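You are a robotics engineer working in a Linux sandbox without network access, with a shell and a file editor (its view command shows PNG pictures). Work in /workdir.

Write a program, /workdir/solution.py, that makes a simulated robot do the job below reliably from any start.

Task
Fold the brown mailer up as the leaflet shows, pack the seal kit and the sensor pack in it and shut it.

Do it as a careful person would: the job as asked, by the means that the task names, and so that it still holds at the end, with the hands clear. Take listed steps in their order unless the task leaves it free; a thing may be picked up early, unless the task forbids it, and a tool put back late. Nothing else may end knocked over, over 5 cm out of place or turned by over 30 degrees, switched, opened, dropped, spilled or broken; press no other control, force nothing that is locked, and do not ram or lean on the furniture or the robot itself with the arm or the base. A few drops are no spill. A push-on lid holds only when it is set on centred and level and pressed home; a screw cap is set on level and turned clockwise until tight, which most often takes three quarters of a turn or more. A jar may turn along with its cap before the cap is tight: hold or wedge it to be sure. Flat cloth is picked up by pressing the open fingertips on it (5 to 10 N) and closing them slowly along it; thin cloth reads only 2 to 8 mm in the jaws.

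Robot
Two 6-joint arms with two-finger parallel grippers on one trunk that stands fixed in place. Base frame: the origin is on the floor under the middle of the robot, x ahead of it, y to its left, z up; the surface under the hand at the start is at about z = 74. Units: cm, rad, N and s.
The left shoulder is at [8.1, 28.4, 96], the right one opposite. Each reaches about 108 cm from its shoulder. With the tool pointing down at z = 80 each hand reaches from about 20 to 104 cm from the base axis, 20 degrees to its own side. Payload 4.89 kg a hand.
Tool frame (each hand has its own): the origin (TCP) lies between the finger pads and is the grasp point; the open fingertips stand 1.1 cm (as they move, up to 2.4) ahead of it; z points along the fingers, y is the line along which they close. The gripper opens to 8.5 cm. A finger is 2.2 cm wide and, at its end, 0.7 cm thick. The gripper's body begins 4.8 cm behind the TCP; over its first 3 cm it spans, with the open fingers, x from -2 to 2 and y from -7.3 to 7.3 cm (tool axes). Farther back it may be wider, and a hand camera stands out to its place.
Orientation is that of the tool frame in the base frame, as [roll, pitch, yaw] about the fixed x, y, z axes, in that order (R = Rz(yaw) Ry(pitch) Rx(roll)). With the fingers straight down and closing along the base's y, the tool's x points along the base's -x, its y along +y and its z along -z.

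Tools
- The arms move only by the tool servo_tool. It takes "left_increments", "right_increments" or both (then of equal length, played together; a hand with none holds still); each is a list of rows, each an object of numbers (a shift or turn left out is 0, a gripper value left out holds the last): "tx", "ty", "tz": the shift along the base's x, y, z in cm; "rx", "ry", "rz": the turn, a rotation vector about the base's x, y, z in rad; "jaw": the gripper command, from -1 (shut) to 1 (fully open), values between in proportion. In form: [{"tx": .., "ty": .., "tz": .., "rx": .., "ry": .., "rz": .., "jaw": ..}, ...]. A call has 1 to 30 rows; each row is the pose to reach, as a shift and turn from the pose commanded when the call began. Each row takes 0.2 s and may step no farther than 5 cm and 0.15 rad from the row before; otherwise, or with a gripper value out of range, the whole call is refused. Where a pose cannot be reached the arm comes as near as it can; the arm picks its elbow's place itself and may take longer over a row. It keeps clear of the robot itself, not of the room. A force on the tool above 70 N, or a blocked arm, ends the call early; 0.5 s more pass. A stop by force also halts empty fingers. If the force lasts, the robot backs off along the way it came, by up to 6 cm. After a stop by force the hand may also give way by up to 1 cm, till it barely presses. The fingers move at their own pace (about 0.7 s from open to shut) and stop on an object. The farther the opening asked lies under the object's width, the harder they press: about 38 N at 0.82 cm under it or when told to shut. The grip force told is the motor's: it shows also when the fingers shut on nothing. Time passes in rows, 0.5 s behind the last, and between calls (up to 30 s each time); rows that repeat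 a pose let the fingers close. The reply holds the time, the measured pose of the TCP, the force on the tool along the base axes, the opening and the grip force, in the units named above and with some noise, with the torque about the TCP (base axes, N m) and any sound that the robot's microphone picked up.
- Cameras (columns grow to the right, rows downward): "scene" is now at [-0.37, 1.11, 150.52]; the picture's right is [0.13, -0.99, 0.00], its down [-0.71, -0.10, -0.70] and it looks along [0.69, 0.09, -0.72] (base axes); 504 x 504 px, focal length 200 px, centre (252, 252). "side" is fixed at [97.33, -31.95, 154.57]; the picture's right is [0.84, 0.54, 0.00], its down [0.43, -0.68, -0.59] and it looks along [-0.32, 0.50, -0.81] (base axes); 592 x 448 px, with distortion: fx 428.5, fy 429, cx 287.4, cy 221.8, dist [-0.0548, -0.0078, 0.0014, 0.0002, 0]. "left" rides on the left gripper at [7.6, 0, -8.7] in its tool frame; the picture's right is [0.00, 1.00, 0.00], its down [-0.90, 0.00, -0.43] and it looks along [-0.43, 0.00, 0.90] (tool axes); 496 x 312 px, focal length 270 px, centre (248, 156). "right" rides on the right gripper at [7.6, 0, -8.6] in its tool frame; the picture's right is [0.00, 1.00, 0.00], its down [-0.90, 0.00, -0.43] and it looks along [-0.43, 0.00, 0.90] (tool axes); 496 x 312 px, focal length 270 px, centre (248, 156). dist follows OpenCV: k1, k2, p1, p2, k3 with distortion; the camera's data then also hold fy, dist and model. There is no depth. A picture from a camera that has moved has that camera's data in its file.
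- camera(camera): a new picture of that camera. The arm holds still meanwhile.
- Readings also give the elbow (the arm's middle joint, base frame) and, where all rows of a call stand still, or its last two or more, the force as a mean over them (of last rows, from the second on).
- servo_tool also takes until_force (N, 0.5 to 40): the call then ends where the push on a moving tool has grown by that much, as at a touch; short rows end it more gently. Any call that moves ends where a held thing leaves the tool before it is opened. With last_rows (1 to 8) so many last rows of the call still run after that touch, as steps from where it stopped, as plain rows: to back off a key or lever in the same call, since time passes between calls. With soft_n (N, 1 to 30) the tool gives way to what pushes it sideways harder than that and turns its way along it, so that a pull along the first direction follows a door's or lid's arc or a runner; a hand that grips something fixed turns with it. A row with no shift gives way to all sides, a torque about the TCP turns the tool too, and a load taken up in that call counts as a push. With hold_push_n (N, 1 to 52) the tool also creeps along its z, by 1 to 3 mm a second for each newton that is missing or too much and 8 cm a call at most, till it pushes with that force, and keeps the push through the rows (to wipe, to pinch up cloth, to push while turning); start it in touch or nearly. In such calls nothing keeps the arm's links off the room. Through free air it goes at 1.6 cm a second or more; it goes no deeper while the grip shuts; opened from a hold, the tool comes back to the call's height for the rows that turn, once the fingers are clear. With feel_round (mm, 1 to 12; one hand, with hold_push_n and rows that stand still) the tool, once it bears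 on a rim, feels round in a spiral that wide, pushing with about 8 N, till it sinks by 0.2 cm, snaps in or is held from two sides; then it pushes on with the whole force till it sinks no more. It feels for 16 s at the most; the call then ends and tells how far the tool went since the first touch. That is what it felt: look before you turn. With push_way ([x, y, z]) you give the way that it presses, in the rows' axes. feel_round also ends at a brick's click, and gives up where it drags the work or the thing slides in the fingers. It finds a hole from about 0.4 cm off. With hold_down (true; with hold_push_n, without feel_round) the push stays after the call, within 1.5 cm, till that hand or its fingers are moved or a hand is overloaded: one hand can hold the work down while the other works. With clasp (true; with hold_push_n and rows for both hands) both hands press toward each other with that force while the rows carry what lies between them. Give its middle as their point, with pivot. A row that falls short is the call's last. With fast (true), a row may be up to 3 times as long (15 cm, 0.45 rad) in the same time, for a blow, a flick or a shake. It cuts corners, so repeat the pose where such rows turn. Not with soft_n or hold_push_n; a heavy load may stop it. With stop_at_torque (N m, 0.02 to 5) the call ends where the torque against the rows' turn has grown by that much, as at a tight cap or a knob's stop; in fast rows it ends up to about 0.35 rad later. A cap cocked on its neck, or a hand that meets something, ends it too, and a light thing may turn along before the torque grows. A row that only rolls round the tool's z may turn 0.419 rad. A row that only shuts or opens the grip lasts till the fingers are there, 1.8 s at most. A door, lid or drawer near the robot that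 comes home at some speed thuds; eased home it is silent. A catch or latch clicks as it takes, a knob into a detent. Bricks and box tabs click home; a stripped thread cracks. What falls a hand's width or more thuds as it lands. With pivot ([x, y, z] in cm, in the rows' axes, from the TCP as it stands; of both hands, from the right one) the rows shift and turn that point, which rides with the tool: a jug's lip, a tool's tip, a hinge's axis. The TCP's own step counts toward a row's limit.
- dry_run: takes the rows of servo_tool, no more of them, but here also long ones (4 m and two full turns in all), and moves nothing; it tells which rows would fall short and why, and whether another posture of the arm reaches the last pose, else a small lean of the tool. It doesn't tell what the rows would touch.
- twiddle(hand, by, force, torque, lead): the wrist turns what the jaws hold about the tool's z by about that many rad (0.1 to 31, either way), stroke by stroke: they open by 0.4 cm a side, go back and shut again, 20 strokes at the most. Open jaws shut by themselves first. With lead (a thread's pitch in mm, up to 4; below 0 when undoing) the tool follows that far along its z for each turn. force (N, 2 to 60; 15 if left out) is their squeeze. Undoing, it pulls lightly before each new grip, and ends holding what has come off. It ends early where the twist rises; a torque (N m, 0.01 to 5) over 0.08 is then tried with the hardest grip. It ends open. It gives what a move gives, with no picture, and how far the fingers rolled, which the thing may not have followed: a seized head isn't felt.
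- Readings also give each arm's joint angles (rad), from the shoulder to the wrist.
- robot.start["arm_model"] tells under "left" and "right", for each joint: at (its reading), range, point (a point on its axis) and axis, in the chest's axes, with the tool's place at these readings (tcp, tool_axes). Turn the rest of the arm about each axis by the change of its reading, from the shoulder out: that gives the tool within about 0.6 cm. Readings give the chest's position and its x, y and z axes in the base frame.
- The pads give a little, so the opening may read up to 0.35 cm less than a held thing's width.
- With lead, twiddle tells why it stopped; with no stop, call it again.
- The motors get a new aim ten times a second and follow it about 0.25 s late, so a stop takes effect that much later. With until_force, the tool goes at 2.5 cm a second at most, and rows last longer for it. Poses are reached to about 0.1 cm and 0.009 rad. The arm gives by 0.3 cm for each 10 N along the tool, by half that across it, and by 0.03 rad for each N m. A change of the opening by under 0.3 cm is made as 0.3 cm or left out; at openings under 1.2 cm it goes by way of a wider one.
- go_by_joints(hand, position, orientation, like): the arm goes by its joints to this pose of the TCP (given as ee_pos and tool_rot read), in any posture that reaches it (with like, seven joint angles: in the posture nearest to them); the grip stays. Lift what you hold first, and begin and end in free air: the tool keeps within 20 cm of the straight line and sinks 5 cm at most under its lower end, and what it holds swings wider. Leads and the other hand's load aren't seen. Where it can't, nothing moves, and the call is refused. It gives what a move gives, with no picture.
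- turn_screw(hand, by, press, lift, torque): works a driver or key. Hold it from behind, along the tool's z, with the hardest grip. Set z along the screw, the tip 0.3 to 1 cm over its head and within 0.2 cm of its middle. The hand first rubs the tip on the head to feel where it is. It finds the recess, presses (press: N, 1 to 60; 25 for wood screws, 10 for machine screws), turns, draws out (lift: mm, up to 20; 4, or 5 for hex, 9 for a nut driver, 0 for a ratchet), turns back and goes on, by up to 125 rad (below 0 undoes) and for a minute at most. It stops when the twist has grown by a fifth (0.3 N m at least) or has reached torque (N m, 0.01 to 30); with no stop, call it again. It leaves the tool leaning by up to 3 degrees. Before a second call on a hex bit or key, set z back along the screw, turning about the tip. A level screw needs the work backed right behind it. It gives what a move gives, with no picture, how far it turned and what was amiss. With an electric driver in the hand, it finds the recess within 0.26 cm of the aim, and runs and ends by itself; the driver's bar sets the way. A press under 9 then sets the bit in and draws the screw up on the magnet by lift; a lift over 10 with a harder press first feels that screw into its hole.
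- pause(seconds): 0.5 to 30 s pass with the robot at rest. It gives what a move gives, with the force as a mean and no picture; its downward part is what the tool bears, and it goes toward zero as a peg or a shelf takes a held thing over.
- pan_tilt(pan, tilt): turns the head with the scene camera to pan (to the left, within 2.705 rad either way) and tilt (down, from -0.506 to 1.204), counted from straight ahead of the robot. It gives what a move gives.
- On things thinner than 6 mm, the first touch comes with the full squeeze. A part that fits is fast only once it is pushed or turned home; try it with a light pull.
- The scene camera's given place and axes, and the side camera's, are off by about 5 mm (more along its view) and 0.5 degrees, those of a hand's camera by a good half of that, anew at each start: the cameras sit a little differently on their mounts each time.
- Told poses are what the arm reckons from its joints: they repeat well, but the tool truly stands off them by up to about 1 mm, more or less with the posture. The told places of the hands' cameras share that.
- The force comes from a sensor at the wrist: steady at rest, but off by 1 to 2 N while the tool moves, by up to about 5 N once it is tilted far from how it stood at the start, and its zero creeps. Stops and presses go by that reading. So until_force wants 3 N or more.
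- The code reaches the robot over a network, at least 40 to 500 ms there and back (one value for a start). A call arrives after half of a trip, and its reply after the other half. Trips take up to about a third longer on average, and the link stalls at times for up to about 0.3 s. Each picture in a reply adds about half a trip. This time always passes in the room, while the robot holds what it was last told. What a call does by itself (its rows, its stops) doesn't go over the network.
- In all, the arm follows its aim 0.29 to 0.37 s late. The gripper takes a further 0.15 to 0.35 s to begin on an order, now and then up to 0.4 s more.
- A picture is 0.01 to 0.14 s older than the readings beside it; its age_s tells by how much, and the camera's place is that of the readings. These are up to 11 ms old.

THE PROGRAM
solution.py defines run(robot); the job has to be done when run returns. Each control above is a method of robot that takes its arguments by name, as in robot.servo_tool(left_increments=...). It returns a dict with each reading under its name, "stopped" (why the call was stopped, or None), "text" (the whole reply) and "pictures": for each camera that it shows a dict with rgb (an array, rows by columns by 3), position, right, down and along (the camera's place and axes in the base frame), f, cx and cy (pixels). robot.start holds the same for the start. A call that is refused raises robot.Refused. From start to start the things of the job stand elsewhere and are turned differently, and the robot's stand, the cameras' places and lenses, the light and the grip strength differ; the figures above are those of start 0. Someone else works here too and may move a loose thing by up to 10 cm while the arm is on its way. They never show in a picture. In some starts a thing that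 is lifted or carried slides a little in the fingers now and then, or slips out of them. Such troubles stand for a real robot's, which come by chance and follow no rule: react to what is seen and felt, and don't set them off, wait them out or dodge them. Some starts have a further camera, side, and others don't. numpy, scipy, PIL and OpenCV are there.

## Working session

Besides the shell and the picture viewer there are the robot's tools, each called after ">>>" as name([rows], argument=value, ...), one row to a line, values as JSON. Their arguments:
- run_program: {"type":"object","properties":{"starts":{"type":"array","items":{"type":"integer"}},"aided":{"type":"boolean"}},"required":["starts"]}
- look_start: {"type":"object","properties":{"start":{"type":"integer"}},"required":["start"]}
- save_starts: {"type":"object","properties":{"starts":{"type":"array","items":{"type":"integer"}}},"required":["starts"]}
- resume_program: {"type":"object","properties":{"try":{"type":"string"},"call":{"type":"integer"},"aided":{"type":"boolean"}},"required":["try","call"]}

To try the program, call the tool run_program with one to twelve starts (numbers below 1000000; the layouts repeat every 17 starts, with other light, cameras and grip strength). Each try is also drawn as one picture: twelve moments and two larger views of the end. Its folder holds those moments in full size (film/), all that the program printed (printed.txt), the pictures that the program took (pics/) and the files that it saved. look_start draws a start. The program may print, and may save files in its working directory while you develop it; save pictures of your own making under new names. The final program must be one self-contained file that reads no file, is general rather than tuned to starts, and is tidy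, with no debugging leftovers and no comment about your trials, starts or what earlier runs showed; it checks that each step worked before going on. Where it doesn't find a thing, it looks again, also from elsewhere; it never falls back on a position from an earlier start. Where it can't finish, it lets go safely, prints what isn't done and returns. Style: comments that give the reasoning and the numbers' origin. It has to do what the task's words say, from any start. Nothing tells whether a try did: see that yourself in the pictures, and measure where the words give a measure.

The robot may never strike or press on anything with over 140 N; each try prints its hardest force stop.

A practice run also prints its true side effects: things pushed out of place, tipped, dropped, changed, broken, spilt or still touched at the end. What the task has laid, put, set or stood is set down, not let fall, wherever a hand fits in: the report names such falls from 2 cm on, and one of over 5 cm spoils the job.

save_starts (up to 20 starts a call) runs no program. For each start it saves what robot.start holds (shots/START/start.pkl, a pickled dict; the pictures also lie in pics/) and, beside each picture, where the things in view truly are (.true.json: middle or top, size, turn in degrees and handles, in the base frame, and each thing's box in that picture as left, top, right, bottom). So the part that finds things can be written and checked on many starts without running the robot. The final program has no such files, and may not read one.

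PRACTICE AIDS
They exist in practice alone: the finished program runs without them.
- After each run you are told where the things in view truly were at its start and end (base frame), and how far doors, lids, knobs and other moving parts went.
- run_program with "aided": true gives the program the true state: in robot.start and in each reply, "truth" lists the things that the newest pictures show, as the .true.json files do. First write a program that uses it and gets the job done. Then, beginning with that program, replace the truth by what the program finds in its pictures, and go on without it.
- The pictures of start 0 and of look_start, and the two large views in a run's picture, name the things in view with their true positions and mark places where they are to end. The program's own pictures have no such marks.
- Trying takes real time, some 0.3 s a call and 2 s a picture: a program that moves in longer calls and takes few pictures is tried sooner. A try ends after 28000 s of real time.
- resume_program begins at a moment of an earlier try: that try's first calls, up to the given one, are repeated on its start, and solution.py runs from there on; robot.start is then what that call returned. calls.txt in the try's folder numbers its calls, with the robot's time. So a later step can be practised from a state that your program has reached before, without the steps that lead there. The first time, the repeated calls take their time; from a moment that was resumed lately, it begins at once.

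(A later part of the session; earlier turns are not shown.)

View /workdir/runs/042_start204/film.png

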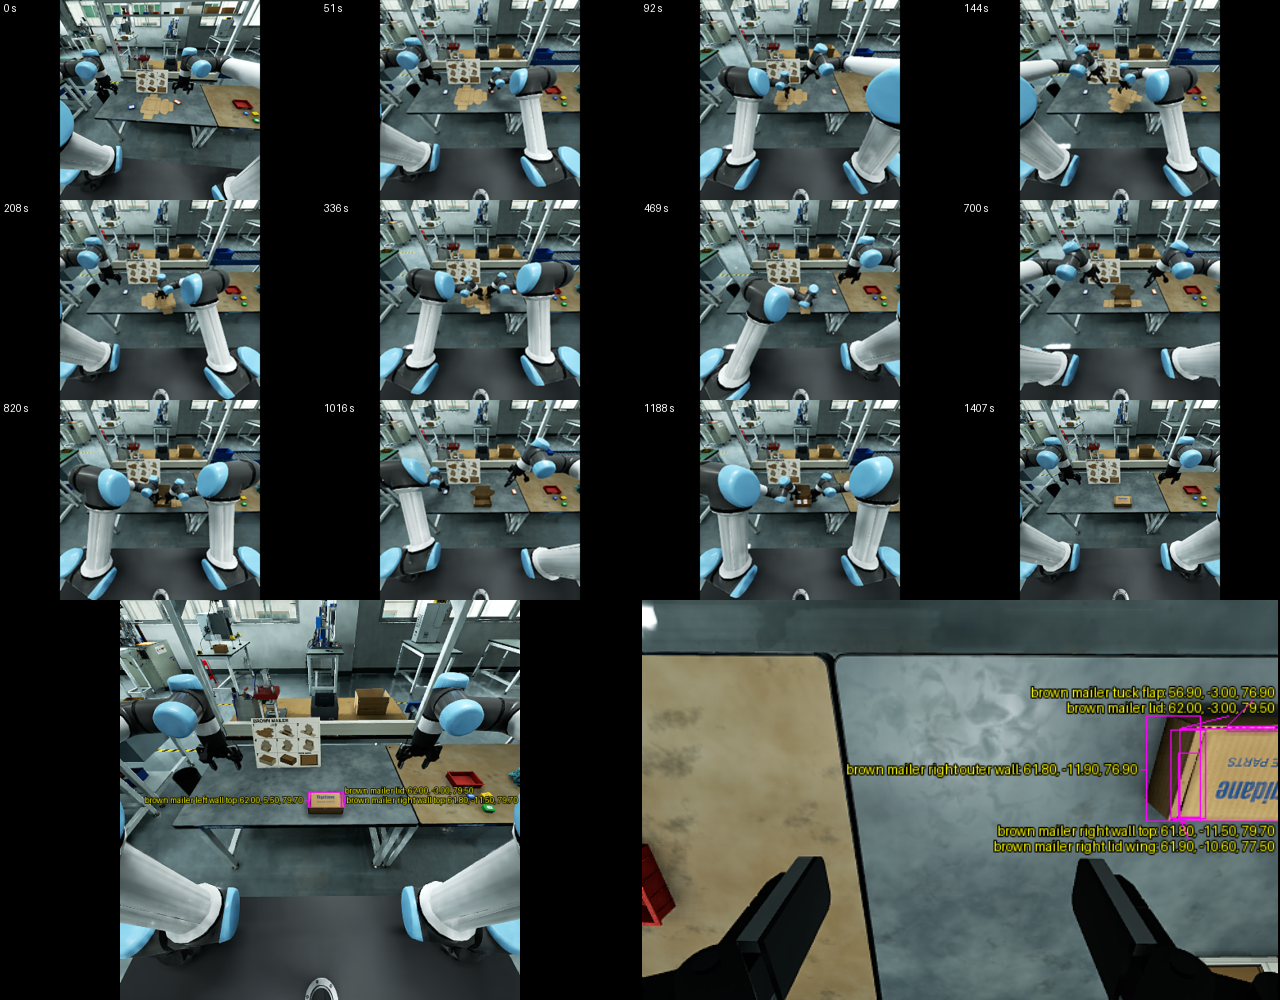

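>>> run_program(starts=[206,207,208,209,210,211])

```text
start 206: the program ran to its end; ended at 1352 s after 470 calls; force stops 0; side effects: none; picture: runs/043_start206/film.png
truly, at the start (base frame, cm): brown mailer middle [78.4, -1.3, 74.1], turned -69.0 degrees; seal kit middle [81.7, 33.3, 74.8], turned 139.0 degrees; brown mailer inside top [78.8, -1.1, 74.3], turned -69.0 degrees; sensor pack middle [77.5, -25.6, 74.8], turned 5.0 degrees; brown mailer left inner wall middle [72.1, 15.3, 74.1], turned to 0.0 degrees (shut 90.0, open 0.0); brown mailer left wall top middle [73.2, 12.5, 74.1], turned to 0.0 degrees (shut 90.0, open 0.0); brown mailer left front ear middle [67.3, 6.0, 74.1], turned to -0.0 degrees (shut 90.0, open 0.0); brown mailer right front ear middle [75.0, -14.1, 74.1], turned to -0.0 degrees (shut 90.0, open 0.0); brown mailer left outer wall middle [74.3, 9.6, 74.1], turned to -0.0 degrees (shut 90.0, open 0.0); brown mailer right inner wall middle [84.8, -17.8, 74.1], turned to 0.0 degrees (shut 90.0, open 0.0); brown mailer right wall top middle [83.7, -15.0, 74.1], turned to 0.0 degrees (shut 90.0, open 0.0); brown mailer right outer wall middle [82.6, -12.1, 74.1], turned to -0.0 degrees (shut 90.0, open 0.0); brown mailer front wall middle [71.0, -4.1, 74.1], turned to 0.0 degrees (shut 90.0, open 0.0); brown mailer left back ear middle [81.9, 11.6, 74.1], turned to 0.0 degrees (shut 90.0, open 0.0); brown mailer right back ear middle [89.6, -8.5, 74.1], turned to 0.0 degrees (shut 90.0, open 0.0); brown mailer left lid wing middle [89.8, 13.5, 74.1], turned to 0.0 degrees (shut 90.0, open 0.0)
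truly, at the end (base frame, cm): brown mailer middle [73.6, -2.9, 74.1], turned -90.0 degrees; seal kit middle [74.2, 0.6, 75.1], turned -179.0 degrees; brown mailer inside top [74.0, -2.9, 74.3], turned -90.0 degrees; sensor pack middle [74.1, -5.9, 75.1], turned 0.0 degrees; brown mailer right wall top middle [73.6, -11.5, 79.7], turned to 86.7 degrees (shut 90.0, open 0.0); brown mailer right outer wall middle [73.7, -11.8, 76.9], turned to 89.5 degrees (shut 90.0, open 0.0); brown mailer right front ear middle [70.7, -11.5, 76.8], turned to 89.4 degrees (shut 90.0, open 0.0); brown mailer right inner wall middle [73.6, -11.1, 77.0], turned to 92.5 degrees (shut 90.0, open 0.0); brown mailer right lid wing middle [73.7, -10.6, 77.4], turned to 92.1 degrees (shut 90.0, open 0.0); brown mailer right back ear middle [76.6, -11.4, 76.7], turned to 89.5 degrees (shut 90.0, open 0.0); brown mailer left wall top middle [73.6, 5.6, 79.7], turned to 87.2 degrees (shut 90.0, open 0.0); brown mailer left outer wall middle [73.6, 5.9, 76.9], turned to 89.5 degrees (shut 90.0, open 0.0); brown mailer left front ear middle [70.6, 5.6, 76.8], turned to 89.4 degrees (shut 90.0, open 0.0); brown mailer left inner wall middle [73.6, 5.2, 77.0], turned to 92.0 degrees (shut 90.0, open 0.0); brown mailer lid middle [73.7, -2.9, 79.4], turned to 91.5 degrees (shut 90.0, open 0.0); brown mailer left lid wing middle [73.7, 4.6, 77.4], turned to 93.8 degrees (shut 90.0, open 0.0)
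truly, parts that move: brown mailer left inner wall turns from 90 (shut) to 0 (open) degrees: 0 at the start, 0 to 109.9 on the way, 92 at the end; brown mailer left wall top turns from 90 (shut) to 0 (open) degrees: 0 at the start, -0.6 to 98.5 on the way, 87.2 at the end; brown mailer left front ear turns from 90 (shut) to 0 (open) degrees: -0 at the start, -19.2 to 151.5 on the way, 89.4 at the end; brown mailer right front ear turns from 90 (shut) to 0 (open) degrees: -0 at the start, -19.2 to 152.4 on the way, 89.4 at the end; brown mailer left outer wall turns from 90 (shut) to 0 (open) degrees: -0 at the start, -0 to 90.6 on the way, 89.5 at the end; brown mailer right inner wall turns from 90 (shut) to 0 (open) degrees: 0 at the start, 0 to 107.5 on the way, 92.5 at the end; brown mailer right wall top turns from 90 (shut) to 0 (open) degrees: 0 at the start, 0 to 99.6 on the way, 86.7 at the end; brown mailer right outer wall turns from 90 (shut) to 0 (open) degrees: -0 at the start, -0 to 90.5 on the way, 89.5 at the end
Done: the mailer is folded, packed and shut.

start 207: the program ran to its end; ended at 1237 s after 469 calls; force stops 0; side effects: none; picture: runs/043_start207/film.png
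truly, at the start (base frame, cm): brown mailer middle [62.1, -1.8, 74.1], turned -99.0 degrees; seal kit middle [66.8, 29.9, 74.8], turned -10.0 degrees; brown mailer inside top [62.5, -1.9, 74.3], turned -99.0 degrees; sensor pack middle [63.5, -27.0, 74.8], turned -110.0 degrees; brown mailer left inner wall middle [64.8, 15.7, 74.1], turned to 0.0 degrees (shut 90.0, open 0.0); brown mailer left wall top middle [64.3, 12.7, 74.1], turned to 0.0 degrees (shut 90.0, open 0.0); brown mailer left outer wall middle [63.8, 9.7, 74.1], turned to -0.0 degrees (shut 90.0, open 0.0); brown mailer right inner wall middle [59.4, -19.3, 74.1], turned to 0.0 degrees (shut 90.0, open 0.0); brown mailer right back ear middle [68.2, -13.7, 74.1], turned to 0.0 degrees (shut 90.0, open 0.0); brown mailer right lid wing middle [76.4, -13.8, 74.1], turned to 0.0 degrees (shut 90.0, open 0.0); brown mailer right wall top middle [59.9, -16.3, 74.1], turned to 0.0 degrees (shut 90.0, open 0.0); brown mailer left back ear middle [71.5, 7.6, 74.1], turned to 0.0 degrees (shut 90.0, open 0.0); brown mailer left front ear middle [56.0, 10.0, 74.1], turned to -0.0 degrees (shut 90.0, open 0.0); brown mailer right outer wall middle [60.3, -13.3, 74.1], turned to -0.0 degrees (shut 90.0, open 0.0); brown mailer left lid wing middle [79.3, 5.4, 74.1], turned to 0.0 degrees (shut 90.0, open 0.0); brown mailer lid middle [77.8, -4.2, 74.1], turned to -0.0 degrees (shut 90.0, open 0.0)
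truly, at the end (base frame, cm): brown mailer middle [56.8, -3.4, 74.1], turned -91.0 degrees; seal kit middle [57.2, 0.4, 75.1], turned 0.0 degrees; brown mailer inside top [57.2, -3.4, 74.3], turned -91.0 degrees; sensor pack middle [57.3, -6.2, 75.1], turned 180.0 degrees; brown mailer right wall top middle [56.7, -11.9, 79.7], turned to 86.1 degrees (shut 90.0, open 0.0); brown mailer right outer wall middle [56.7, -12.2, 76.9], turned to 89.5 degrees (shut 90.0, open 0.0); brown mailer right front ear middle [53.8, -11.8, 76.8], turned to 89.4 degrees (shut 90.0, open 0.0); brown mailer right inner wall middle [56.7, -11.5, 77.0], turned to 93.2 degrees (shut 90.0, open 0.0); brown mailer right lid wing middle [56.8, -10.9, 77.5], turned to 94.6 degrees (shut 90.0, open 0.0); brown mailer right back ear middle [59.7, -11.9, 76.7], turned to 89.5 degrees (shut 90.0, open 0.0); brown mailer left wall top middle [57.0, 5.2, 79.7], turned to 83.5 degrees (shut 90.0, open 0.0); brown mailer lid middle [56.9, -3.4, 79.5], turned to 91.4 degrees (shut 90.0, open 0.0); brown mailer left front ear middle [54.0, 5.2, 76.8], turned to 89.4 degrees (shut 90.0, open 0.0); brown mailer left outer wall middle [57.0, 5.5, 76.9], turned to 89.5 degrees (shut 90.0, open 0.0); brown mailer left inner wall middle [57.0, 4.8, 77.0], turned to 95.7 degrees (shut 90.0, open 0.0); brown mailer left lid wing middle [57.0, 4.3, 77.5], turned to 91.5 degrees (shut 90.0, open 0.0)
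truly, parts that move: brown mailer left inner wall turns from 90 (shut) to 0 (open) degrees: 0 at the start, 0 to 109.1 on the way, 95.7 at the end; brown mailer left wall top turns from 90 (shut) to 0 (open) degrees: 0 at the start, -0.6 to 98.8 on the way, 83.5 at the end; brown mailer left outer wall turns from 90 (shut) to 0 (open) degrees: -0 at the start, -0.1 to 90.5 on the way, 89.5 at the end; brown mailer right inner wall turns from 90 (shut) to 0 (open) degrees: 0 at the start, 0 to 108.9 on the way, 93.2 at the end; brown mailer right back ear turns from 90 (shut) to 0 (open) degrees: 0 at the start, -13.8 to 150.8 on the way, 89.5 at the end; brown mailer right lid wing turns from 90 (shut) to 0 (open) degrees: 0 at the start, -1.4 to 160 on the way, 94.6 at the end; brown mailer right wall top turns from 90 (shut) to 0 (open) degrees: 0 at the start, 0 to 99.6 on the way, 86.1 at the end; brown mailer left back ear turns from 90 (shut) to 0 (open) degrees: 0 at the start, -13.8 to 149.4 on the way, 89.5 at the end
Done: the mailer is folded, packed and shut.

start 208: the program ran to its end; ended at 1296 s after 492 calls; force stops 0; side effects: none; picture: runs/043_start208/film.png
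truly, at the start (base frame, cm): brown mailer middle [67.7, 4.4, 74.1], turned -135.0 degrees; seal kit middle [61.0, 32.6, 74.8], turned 32.0 degrees; brown mailer inside top [67.9, 4.1, 74.3], turned -135.0 degrees; sensor pack middle [64.8, -36.9, 74.8], turned -2.0 degrees; brown mailer left front ear middle [69.7, 17.6, 74.1], turned to -0.0 degrees (shut 90.0, open 0.0); brown mailer front wall middle [62.0, 10.1, 74.1], turned to 0.0 degrees (shut 90.0, open 0.0); brown mailer right inner wall middle [55.1, -8.1, 74.1], turned to 0.0 degrees (shut 90.0, open 0.0); brown mailer right back ear middle [65.6, -8.7, 74.1], turned to 0.0 degrees (shut 90.0, open 0.0); brown mailer right wall top middle [57.2, -5.9, 74.1], turned to 0.0 degrees (shut 90.0, open 0.0); brown mailer right lid wing middle [72.0, -13.7, 74.1], turned to 0.0 degrees (shut 90.0, open 0.0); brown mailer right outer wall middle [59.4, -3.8, 74.1], turned to -0.0 degrees (shut 90.0, open 0.0); brown mailer left outer wall middle [75.9, 12.6, 74.1], turned to -0.0 degrees (shut 90.0, open 0.0); brown mailer left wall top middle [78.1, 14.8, 74.1], turned to 0.0 degrees (shut 90.0, open 0.0); brown mailer left inner wall middle [80.2, 16.9, 74.1], turned to 0.0 degrees (shut 90.0, open 0.0); brown mailer right front ear middle [54.5, 2.4, 74.1], turned to -0.0 degrees (shut 90.0, open 0.0); brown mailer back wall middle [73.3, -1.2, 74.1], turned to -0.0 degrees (shut 90.0, open 0.0)
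truly, at the end (base frame, cm): brown mailer middle [60.9, -3.2, 74.1], turned -90.0 degrees; seal kit middle [61.5, 0.3, 75.1], turned 1.0 degrees; brown mailer inside top [61.3, -3.2, 74.3], turned -90.0 degrees; sensor pack middle [61.5, -6.2, 75.1], turned 1.0 degrees; brown mailer right wall top middle [60.9, -11.7, 79.7], turned to 87.8 degrees (shut 90.0, open 0.0); brown mailer right outer wall middle [60.9, -12.1, 76.9], turned to 89.5 degrees (shut 90.0, open 0.0); brown mailer right front ear middle [57.9, -11.7, 76.8], turned to 89.4 degrees (shut 90.0, open 0.0); brown mailer right inner wall middle [60.9, -11.3, 77.0], turned to 91.5 degrees (shut 90.0, open 0.0); brown mailer right lid wing middle [61.0, -10.8, 77.5], turned to 93.7 degrees (shut 90.0, open 0.0); brown mailer right back ear middle [63.8, -11.7, 76.7], turned to 89.5 degrees (shut 90.0, open 0.0); brown mailer left wall top middle [61.0, 5.3, 79.7], turned to 84.8 degrees (shut 90.0, open 0.0); brown mailer left outer wall middle [61.0, 5.7, 76.9], turned to 89.5 degrees (shut 90.0, open 0.0); brown mailer left front ear middle [58.0, 5.3, 76.8], turned to 89.5 degrees (shut 90.0, open 0.0); brown mailer lid middle [61.0, -3.2, 79.5], turned to 91.3 degrees (shut 90.0, open 0.0); brown mailer left inner wall middle [61.0, 4.9, 77.0], turned to 94.4 degrees (shut 90.0, open 0.0); brown mailer left lid wing middle [61.1, 4.4, 77.5], turned to 92.1 degrees (shut 90.0, open 0.0)
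truly, parts that move: brown mailer left front ear turns from 90 (shut) to 0 (open) degrees: -0 at the start, -24.3 to 151.9 on the way, 89.5 at the end; brown mailer front wall turns from 90 (shut) to 0 (open) degrees: 0 at the start, 0 to 144.9 on the way, 89.8 at the end; brown mailer right inner wall turns from 90 (shut) to 0 (open) degrees: 0 at the start, 0 to 108.8 on the way, 91.5 at the end; brown mailer right back ear turns from 90 (shut) to 0 (open) degrees: 0 at the start, -19 to 152.4 on the way, 89.5 at the end; brown mailer right wall top turns from 90 (shut) to 0 (open) degrees: 0 at the start, 0 to 99.6 on the way, 87.8 at the end; brown mailer right lid wing turns from 90 (shut) to 0 (open) degrees: 0 at the start, -1.5 to 158.8 on the way, 93.7 at the end; brown mailer right outer wall turns from 90 (shut) to 0 (open) degrees: -0 at the start, -0 to 90.5 on the way, 89.5 at the end; brown mailer left outer wall turns from 90 (shut) to 0 (open) degrees: -0 at the start, -0 to 90.5 on the way, 89.5 at the end
Done: the mailer is folded, packed and shut.

start 209: the program ran to its end; ended at 1403 s after 488 calls; force stops 0; side effects: none; picture: runs/043_start209/film.png
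truly, at the start (base frame, cm): brown mailer middle [83.6, 2.9, 74.1], turned 55.0 degrees; seal kit middle [67.7, 37.4, 74.8], turned -110.0 degrees; brown mailer inside top [83.3, 3.1, 74.3], turned 55.0 degrees; sensor pack middle [75.0, -28.9, 74.8], turned -80.0 degrees; brown mailer tuck flap middle [64.5, 16.3, 74.1], turned to -0.0 degrees (shut 90.0, open 0.0); brown mailer right lid wing middle [76.2, 20.0, 74.1], turned to 0.0 degrees (shut 90.0, open 0.0); brown mailer lid middle [70.6, 12.0, 74.1], turned to -0.0 degrees (shut 90.0, open 0.0); brown mailer left inner wall middle [73.4, -11.6, 74.1], turned to 0.0 degrees (shut 90.0, open 0.0); brown mailer left wall top middle [75.1, -9.1, 74.1], turned to 0.0 degrees (shut 90.0, open 0.0); brown mailer right back ear middle [83.4, 16.2, 74.1], turned to 0.0 degrees (shut 90.0, open 0.0); brown mailer left back ear middle [70.9, -1.4, 74.1], turned to 0.0 degrees (shut 90.0, open 0.0); brown mailer left lid wing middle [65.0, 4.1, 74.1], turned to 0.0 degrees (shut 90.0, open 0.0); brown mailer left outer wall middle [76.9, -6.6, 74.1], turned to -0.0 degrees (shut 90.0, open 0.0); brown mailer back wall middle [77.0, 7.5, 74.1], turned to -0.0 degrees (shut 90.0, open 0.0)
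truly, at the end (base frame, cm): brown mailer middle [68.8, -2.9, 74.1], turned -90.0 degrees; seal kit middle [69.3, 0.9, 75.1], turned -179.0 degrees; brown mailer inside top [69.2, -2.9, 74.3], turned -90.0 degrees; sensor pack middle [69.3, -5.7, 75.1], turned 0.0 degrees; brown mailer right wall top middle [68.8, -11.4, 79.7], turned to 83.3 degrees (shut 90.0, open 0.0); brown mailer right outer wall middle [68.8, -11.7, 76.9], turned to 89.5 degrees (shut 90.0, open 0.0); brown mailer right front ear middle [65.8, -11.4, 76.8], turned to 89.5 degrees (shut 90.0, open 0.0); brown mailer right inner wall middle [68.8, -11.0, 77.0], turned to 95.9 degrees (shut 90.0, open 0.0); brown mailer right lid wing middle [68.9, -10.5, 77.5], turned to 93.0 degrees (shut 90.0, open 0.0); brown mailer right back ear middle [71.7, -11.4, 76.7], turned to 89.5 degrees (shut 90.0, open 0.0); brown mailer left wall top middle [68.8, 5.7, 79.7], turned to 84.9 degrees (shut 90.0, open 0.0); brown mailer left outer wall middle [68.8, 6.0, 76.9], turned to 89.5 degrees (shut 90.0, open 0.0); brown mailer left front ear middle [65.8, 5.7, 76.8], turned to 89.4 degrees (shut 90.0, open 0.0); brown mailer left inner wall middle [68.8, 5.3, 77.0], turned to 94.4 degrees (shut 90.0, open 0.0); brown mailer left lid wing middle [68.9, 4.7, 77.5], turned to 92.9 degrees (shut 90.0, open 0.0); brown mailer lid middle [68.9, -2.9, 79.5], turned to 91.5 degrees (shut 90.0, open 0.0)
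truly, parts that move: brown mailer tuck flap turns from 90 (shut) to 0 (open) degrees: -0 at the start, -0 to 112.9 on the way, 88 at the end; brown mailer right lid wing turns from 90 (shut) to 0 (open) degrees: 0 at the start, -1.5 to 156.8 on the way, 93 at the end; brown mailer lid turns from 90 (shut) to 0 (open) degrees: -0 at the start, -7.4 to 91.5 on the way, 91.5 at the end; brown mailer left inner wall turns from 90 (shut) to 0 (open) degrees: 0 at the start, 0 to 110.7 on the way, 94.4 at the end; brown mailer left wall top turns from 90 (shut) to 0 (open) degrees: 0 at the start, -0.7 to 98.4 on the way, 84.9 at the end; brown mailer right back ear turns from 90 (shut) to 0 (open) degrees: 0 at the start, -14.7 to 149.5 on the way, 89.5 at the end; brown mailer left back ear turns from 90 (shut) to 0 (open) degrees: 0 at the start, -14.7 to 151.6 on the way, 89.5 at the end; brown mailer left lid wing turns from 90 (shut) to 0 (open) degrees: 0 at the start, 0 to 157.1 on the way, 92.9 at the end
Done: the mailer is folded, packed and shut.

start 210: the program ran to its end; ended at 1221 s after 481 calls; force stops 0; side effects: none; picture: runs/043_start210/film.png
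truly, at the start (base frame, cm): brown mailer middle [76.7, -12.5, 74.1], turned -59.0 degrees; seal kit middle [76.0, 22.2, 74.8], turned -5.0 degrees; brown mailer inside top [77.1, -12.3, 74.3], turned -59.0 degrees; sensor pack middle [87.9, -48.4, 74.8], turned -30.0 degrees; brown mailer left inner wall middle [67.5, 2.6, 74.1], turned to 0.0 degrees (shut 90.0, open 0.0); brown mailer left wall top middle [69.1, 0.0, 74.1], turned to 0.0 degrees (shut 90.0, open 0.0); brown mailer left outer wall middle [70.7, -2.6, 74.1], turned to -0.0 degrees (shut 90.0, open 0.0); brown mailer left back ear middle [77.8, 0.8, 74.1], turned to 0.0 degrees (shut 90.0, open 0.0); brown mailer left lid wing middle [85.3, 4.1, 74.1], turned to 0.0 degrees (shut 90.0, open 0.0); brown mailer left front ear middle [64.4, -7.4, 74.1], turned to -0.0 degrees (shut 90.0, open 0.0); brown mailer right front ear middle [75.6, -25.8, 74.1], turned to -0.0 degrees (shut 90.0, open 0.0); brown mailer front wall middle [69.9, -16.7, 74.1], turned to 0.0 degrees (shut 90.0, open 0.0); brown mailer right outer wall middle [82.8, -22.4, 74.1], turned to -0.0 degrees (shut 90.0, open 0.0); brown mailer right wall top middle [84.4, -25.0, 74.1], turned to 0.0 degrees (shut 90.0, open 0.0); brown mailer right inner wall middle [85.9, -27.6, 74.1], turned to 0.0 degrees (shut 90.0, open 0.0); brown mailer back wall middle [83.6, -8.3, 74.1], turned to -0.0 degrees (shut 90.0, open 0.0)
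truly, at the end (base frame, cm): brown mailer middle [68.5, -3.3, 74.1], turned -90.0 degrees; seal kit middle [69.1, 0.4, 75.1], turned -2.0 degrees; brown mailer inside top [68.9, -3.3, 74.3], turned -90.0 degrees; sensor pack middle [68.8, -6.3, 75.1], turned 1.0 degrees; brown mailer right wall top middle [68.6, -11.8, 79.7], turned to 85.7 degrees (shut 90.0, open 0.0); brown mailer right outer wall middle [68.6, -12.1, 76.9], turned to 89.5 degrees (shut 90.0, open 0.0); brown mailer right front ear middle [65.6, -11.8, 76.8], turned to 89.4 degrees (shut 90.0, open 0.0); brown mailer right inner wall middle [68.6, -11.4, 77.0], turned to 93.6 degrees (shut 90.0, open 0.0); brown mailer right lid wing middle [68.6, -10.9, 77.4], turned to 93.2 degrees (shut 90.0, open 0.0); brown mailer right back ear middle [71.5, -11.8, 76.7], turned to 89.5 degrees (shut 90.0, open 0.0); brown mailer left wall top middle [68.5, 5.2, 79.7], turned to 84.8 degrees (shut 90.0, open 0.0); brown mailer left outer wall middle [68.5, 5.6, 76.9], turned to 89.5 degrees (shut 90.0, open 0.0); brown mailer lid middle [68.6, -3.3, 79.4], turned to 91.5 degrees (shut 90.0, open 0.0); brown mailer left front ear middle [65.5, 5.2, 76.8], turned to 89.4 degrees (shut 90.0, open 0.0); brown mailer left inner wall middle [68.5, 4.9, 77.0], turned to 94.4 degrees (shut 90.0, open 0.0); brown mailer left lid wing middle [68.5, 4.4, 77.4], turned to 90.9 degrees (shut 90.0, open 0.0)
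truly, parts that move: brown mailer left inner wall turns from 90 (shut) to 0 (open) degrees: 0 at the start, 0 to 109.8 on the way, 94.4 at the end; brown mailer left wall top turns from 90 (shut) to 0 (open) degrees: 0 at the start, -0.6 to 98.6 on the way, 84.8 at the end; brown mailer left outer wall turns from 90 (shut) to 0 (open) degrees: -0 at the start, -0.1 to 90.5 on the way, 89.5 at the end; brown mailer left back ear turns from 90 (shut) to 0 (open) degrees: 0 at the start, -14.5 to 150 on the way, 89.5 at the end; brown mailer left lid wing turns from 90 (shut) to 0 (open) degrees: 0 at the start, 0 to 155.1 on the way, 90.9 at the end; brown mailer left front ear turns from 90 (shut) to 0 (open) degrees: -0 at the start, -23.8 to 152.2 on the way, 89.4 at the end; brown mailer right front ear turns from 90 (shut) to 0 (open) degrees: -0 at the start, -23.8 to 152.6 on the way, 89.4 at the end; brown mailer front wall turns from 90 (shut) to 0 (open) degrees: 0 at the start, 0 to 144.7 on the way, 89.4 at the end
Done: the mailer is folded, packed and shut.

start 211: the program ran to its end; ended at 1269 s after 450 calls; force stops 0; side effects: none; picture: runs/043_start211/film.png
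truly, at the start (base frame, cm): brown mailer middle [67.2, -2.6, 74.1], turned -28.0 degrees; seal kit middle [75.2, 31.1, 74.8], turned -91.0 degrees; brown mailer inside top [67.4, -2.3, 74.3], turned -28.0 degrees; sensor pack middle [64.9, -17.6, 74.8], turned -39.0 degrees; brown mailer tuck flap middle [78.2, 17.9, 74.1], turned to -0.0 degrees (shut 90.0, open 0.0); brown mailer left lid wing middle [66.2, 16.0, 74.1], turned to 0.0 degrees (shut 90.0, open 0.0); brown mailer front wall middle [63.4, -9.6, 74.1], turned to 0.0 degrees (shut 90.0, open 0.0); brown mailer lid middle [74.7, 11.4, 74.1], turned to -0.0 degrees (shut 90.0, open 0.0); brown mailer right front ear middle [73.0, -14.6, 74.1], turned to -0.0 degrees (shut 90.0, open 0.0); brown mailer left front ear middle [54.0, -4.4, 74.1], turned to -0.0 degrees (shut 90.0, open 0.0); brown mailer left back ear middle [61.4, 9.4, 74.1], turned to 0.0 degrees (shut 90.0, open 0.0); brown mailer right lid wing middle [83.3, 6.9, 74.1], turned to 0.0 degrees (shut 90.0, open 0.0); brown mailer back wall middle [71.0, 4.5, 74.1], turned to -0.0 degrees (shut 90.0, open 0.0); brown mailer right outer wall middle [77.4, -8.1, 74.1], turned to -0.0 degrees (shut 90.0, open 0.0); brown mailer left outer wall middle [57.0, 2.9, 74.1], turned to -0.0 degrees (shut 90.0, open 0.0); brown mailer right wall top middle [80.2, -9.5, 74.1], turned to 0.0 degrees (shut 90.0, open 0.0)
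truly, at the end (base frame, cm): brown mailer middle [60.9, -3.0, 74.1], turned -89.0 degrees; seal kit middle [61.4, 0.7, 75.1], turned -178.0 degrees; brown mailer inside top [61.3, -2.9, 74.3], turned -89.0 degrees; sensor pack middle [61.4, -5.7, 75.1], turned 1.0 degrees; brown mailer right wall top middle [61.1, -11.5, 79.7], turned to 86.8 degrees (shut 90.0, open 0.0); brown mailer right front ear middle [58.1, -11.5, 76.8], turned to 89.4 degrees (shut 90.0, open 0.0); brown mailer right outer wall middle [61.1, -11.8, 76.9], turned to 89.5 degrees (shut 90.0, open 0.0); brown mailer right inner wall middle [61.1, -11.1, 77.0], turned to 92.4 degrees (shut 90.0, open 0.0); brown mailer right lid wing middle [61.1, -10.5, 77.4], turned to 93.6 degrees (shut 90.0, open 0.0); brown mailer right back ear middle [64.0, -11.4, 76.7], turned to 89.5 degrees (shut 90.0, open 0.0); brown mailer left wall top middle [60.8, 5.6, 79.7], turned to 85.6 degrees (shut 90.0, open 0.0); brown mailer left outer wall middle [60.8, 5.9, 76.9], turned to 89.5 degrees (shut 90.0, open 0.0); brown mailer left front ear middle [57.8, 5.5, 76.8], turned to 89.4 degrees (shut 90.0, open 0.0); brown mailer left inner wall middle [60.8, 5.2, 77.0], turned to 93.6 degrees (shut 90.0, open 0.0); brown mailer left lid wing middle [60.9, 4.6, 77.4], turned to 94.1 degrees (shut 90.0, open 0.0); brown mailer lid middle [61.0, -3.0, 79.4], turned to 91.5 degrees (shut 90.0, open 0.0)
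truly, parts that move: brown mailer tuck flap turns from 90 (shut) to 0 (open) degrees: -0 at the start, -0 to 114.9 on the way, 88 at the end; brown mailer left lid wing turns from 90 (shut) to 0 (open) degrees: 0 at the start, 0 to 159.4 on the way, 94.1 at the end; brown mailer front wall turns from 90 (shut) to 0 (open) degrees: 0 at the start, 0 to 143.8 on the way, 89.5 at the end; brown mailer lid turns from 90 (shut) to 0 (open) degrees: -0 at the start, -7.8 to 91.5 on the way, 91.5 at the end; brown mailer right front ear turns from 90 (shut) to 0 (open) degrees: -0 at the start, -21.3 to 151.8 on the way, 89.4 at the end; brown mailer left front ear turns from 90 (shut) to 0 (open) degrees: -0 at the start, -21.3 to 150.3 on the way, 89.4 at the end; brown mailer left back ear turns from 90 (shut) to 0 (open) degrees: 0 at the start, -19.3 to 150.9 on the way, 89.5 at the end; brown mailer right lid wing turns from 90 (shut) to 0 (open) degrees: 0 at the start, -1.5 to 158.7 on the way, 93.6 at the end
Done: the mailer is folded, packed and shut.
```

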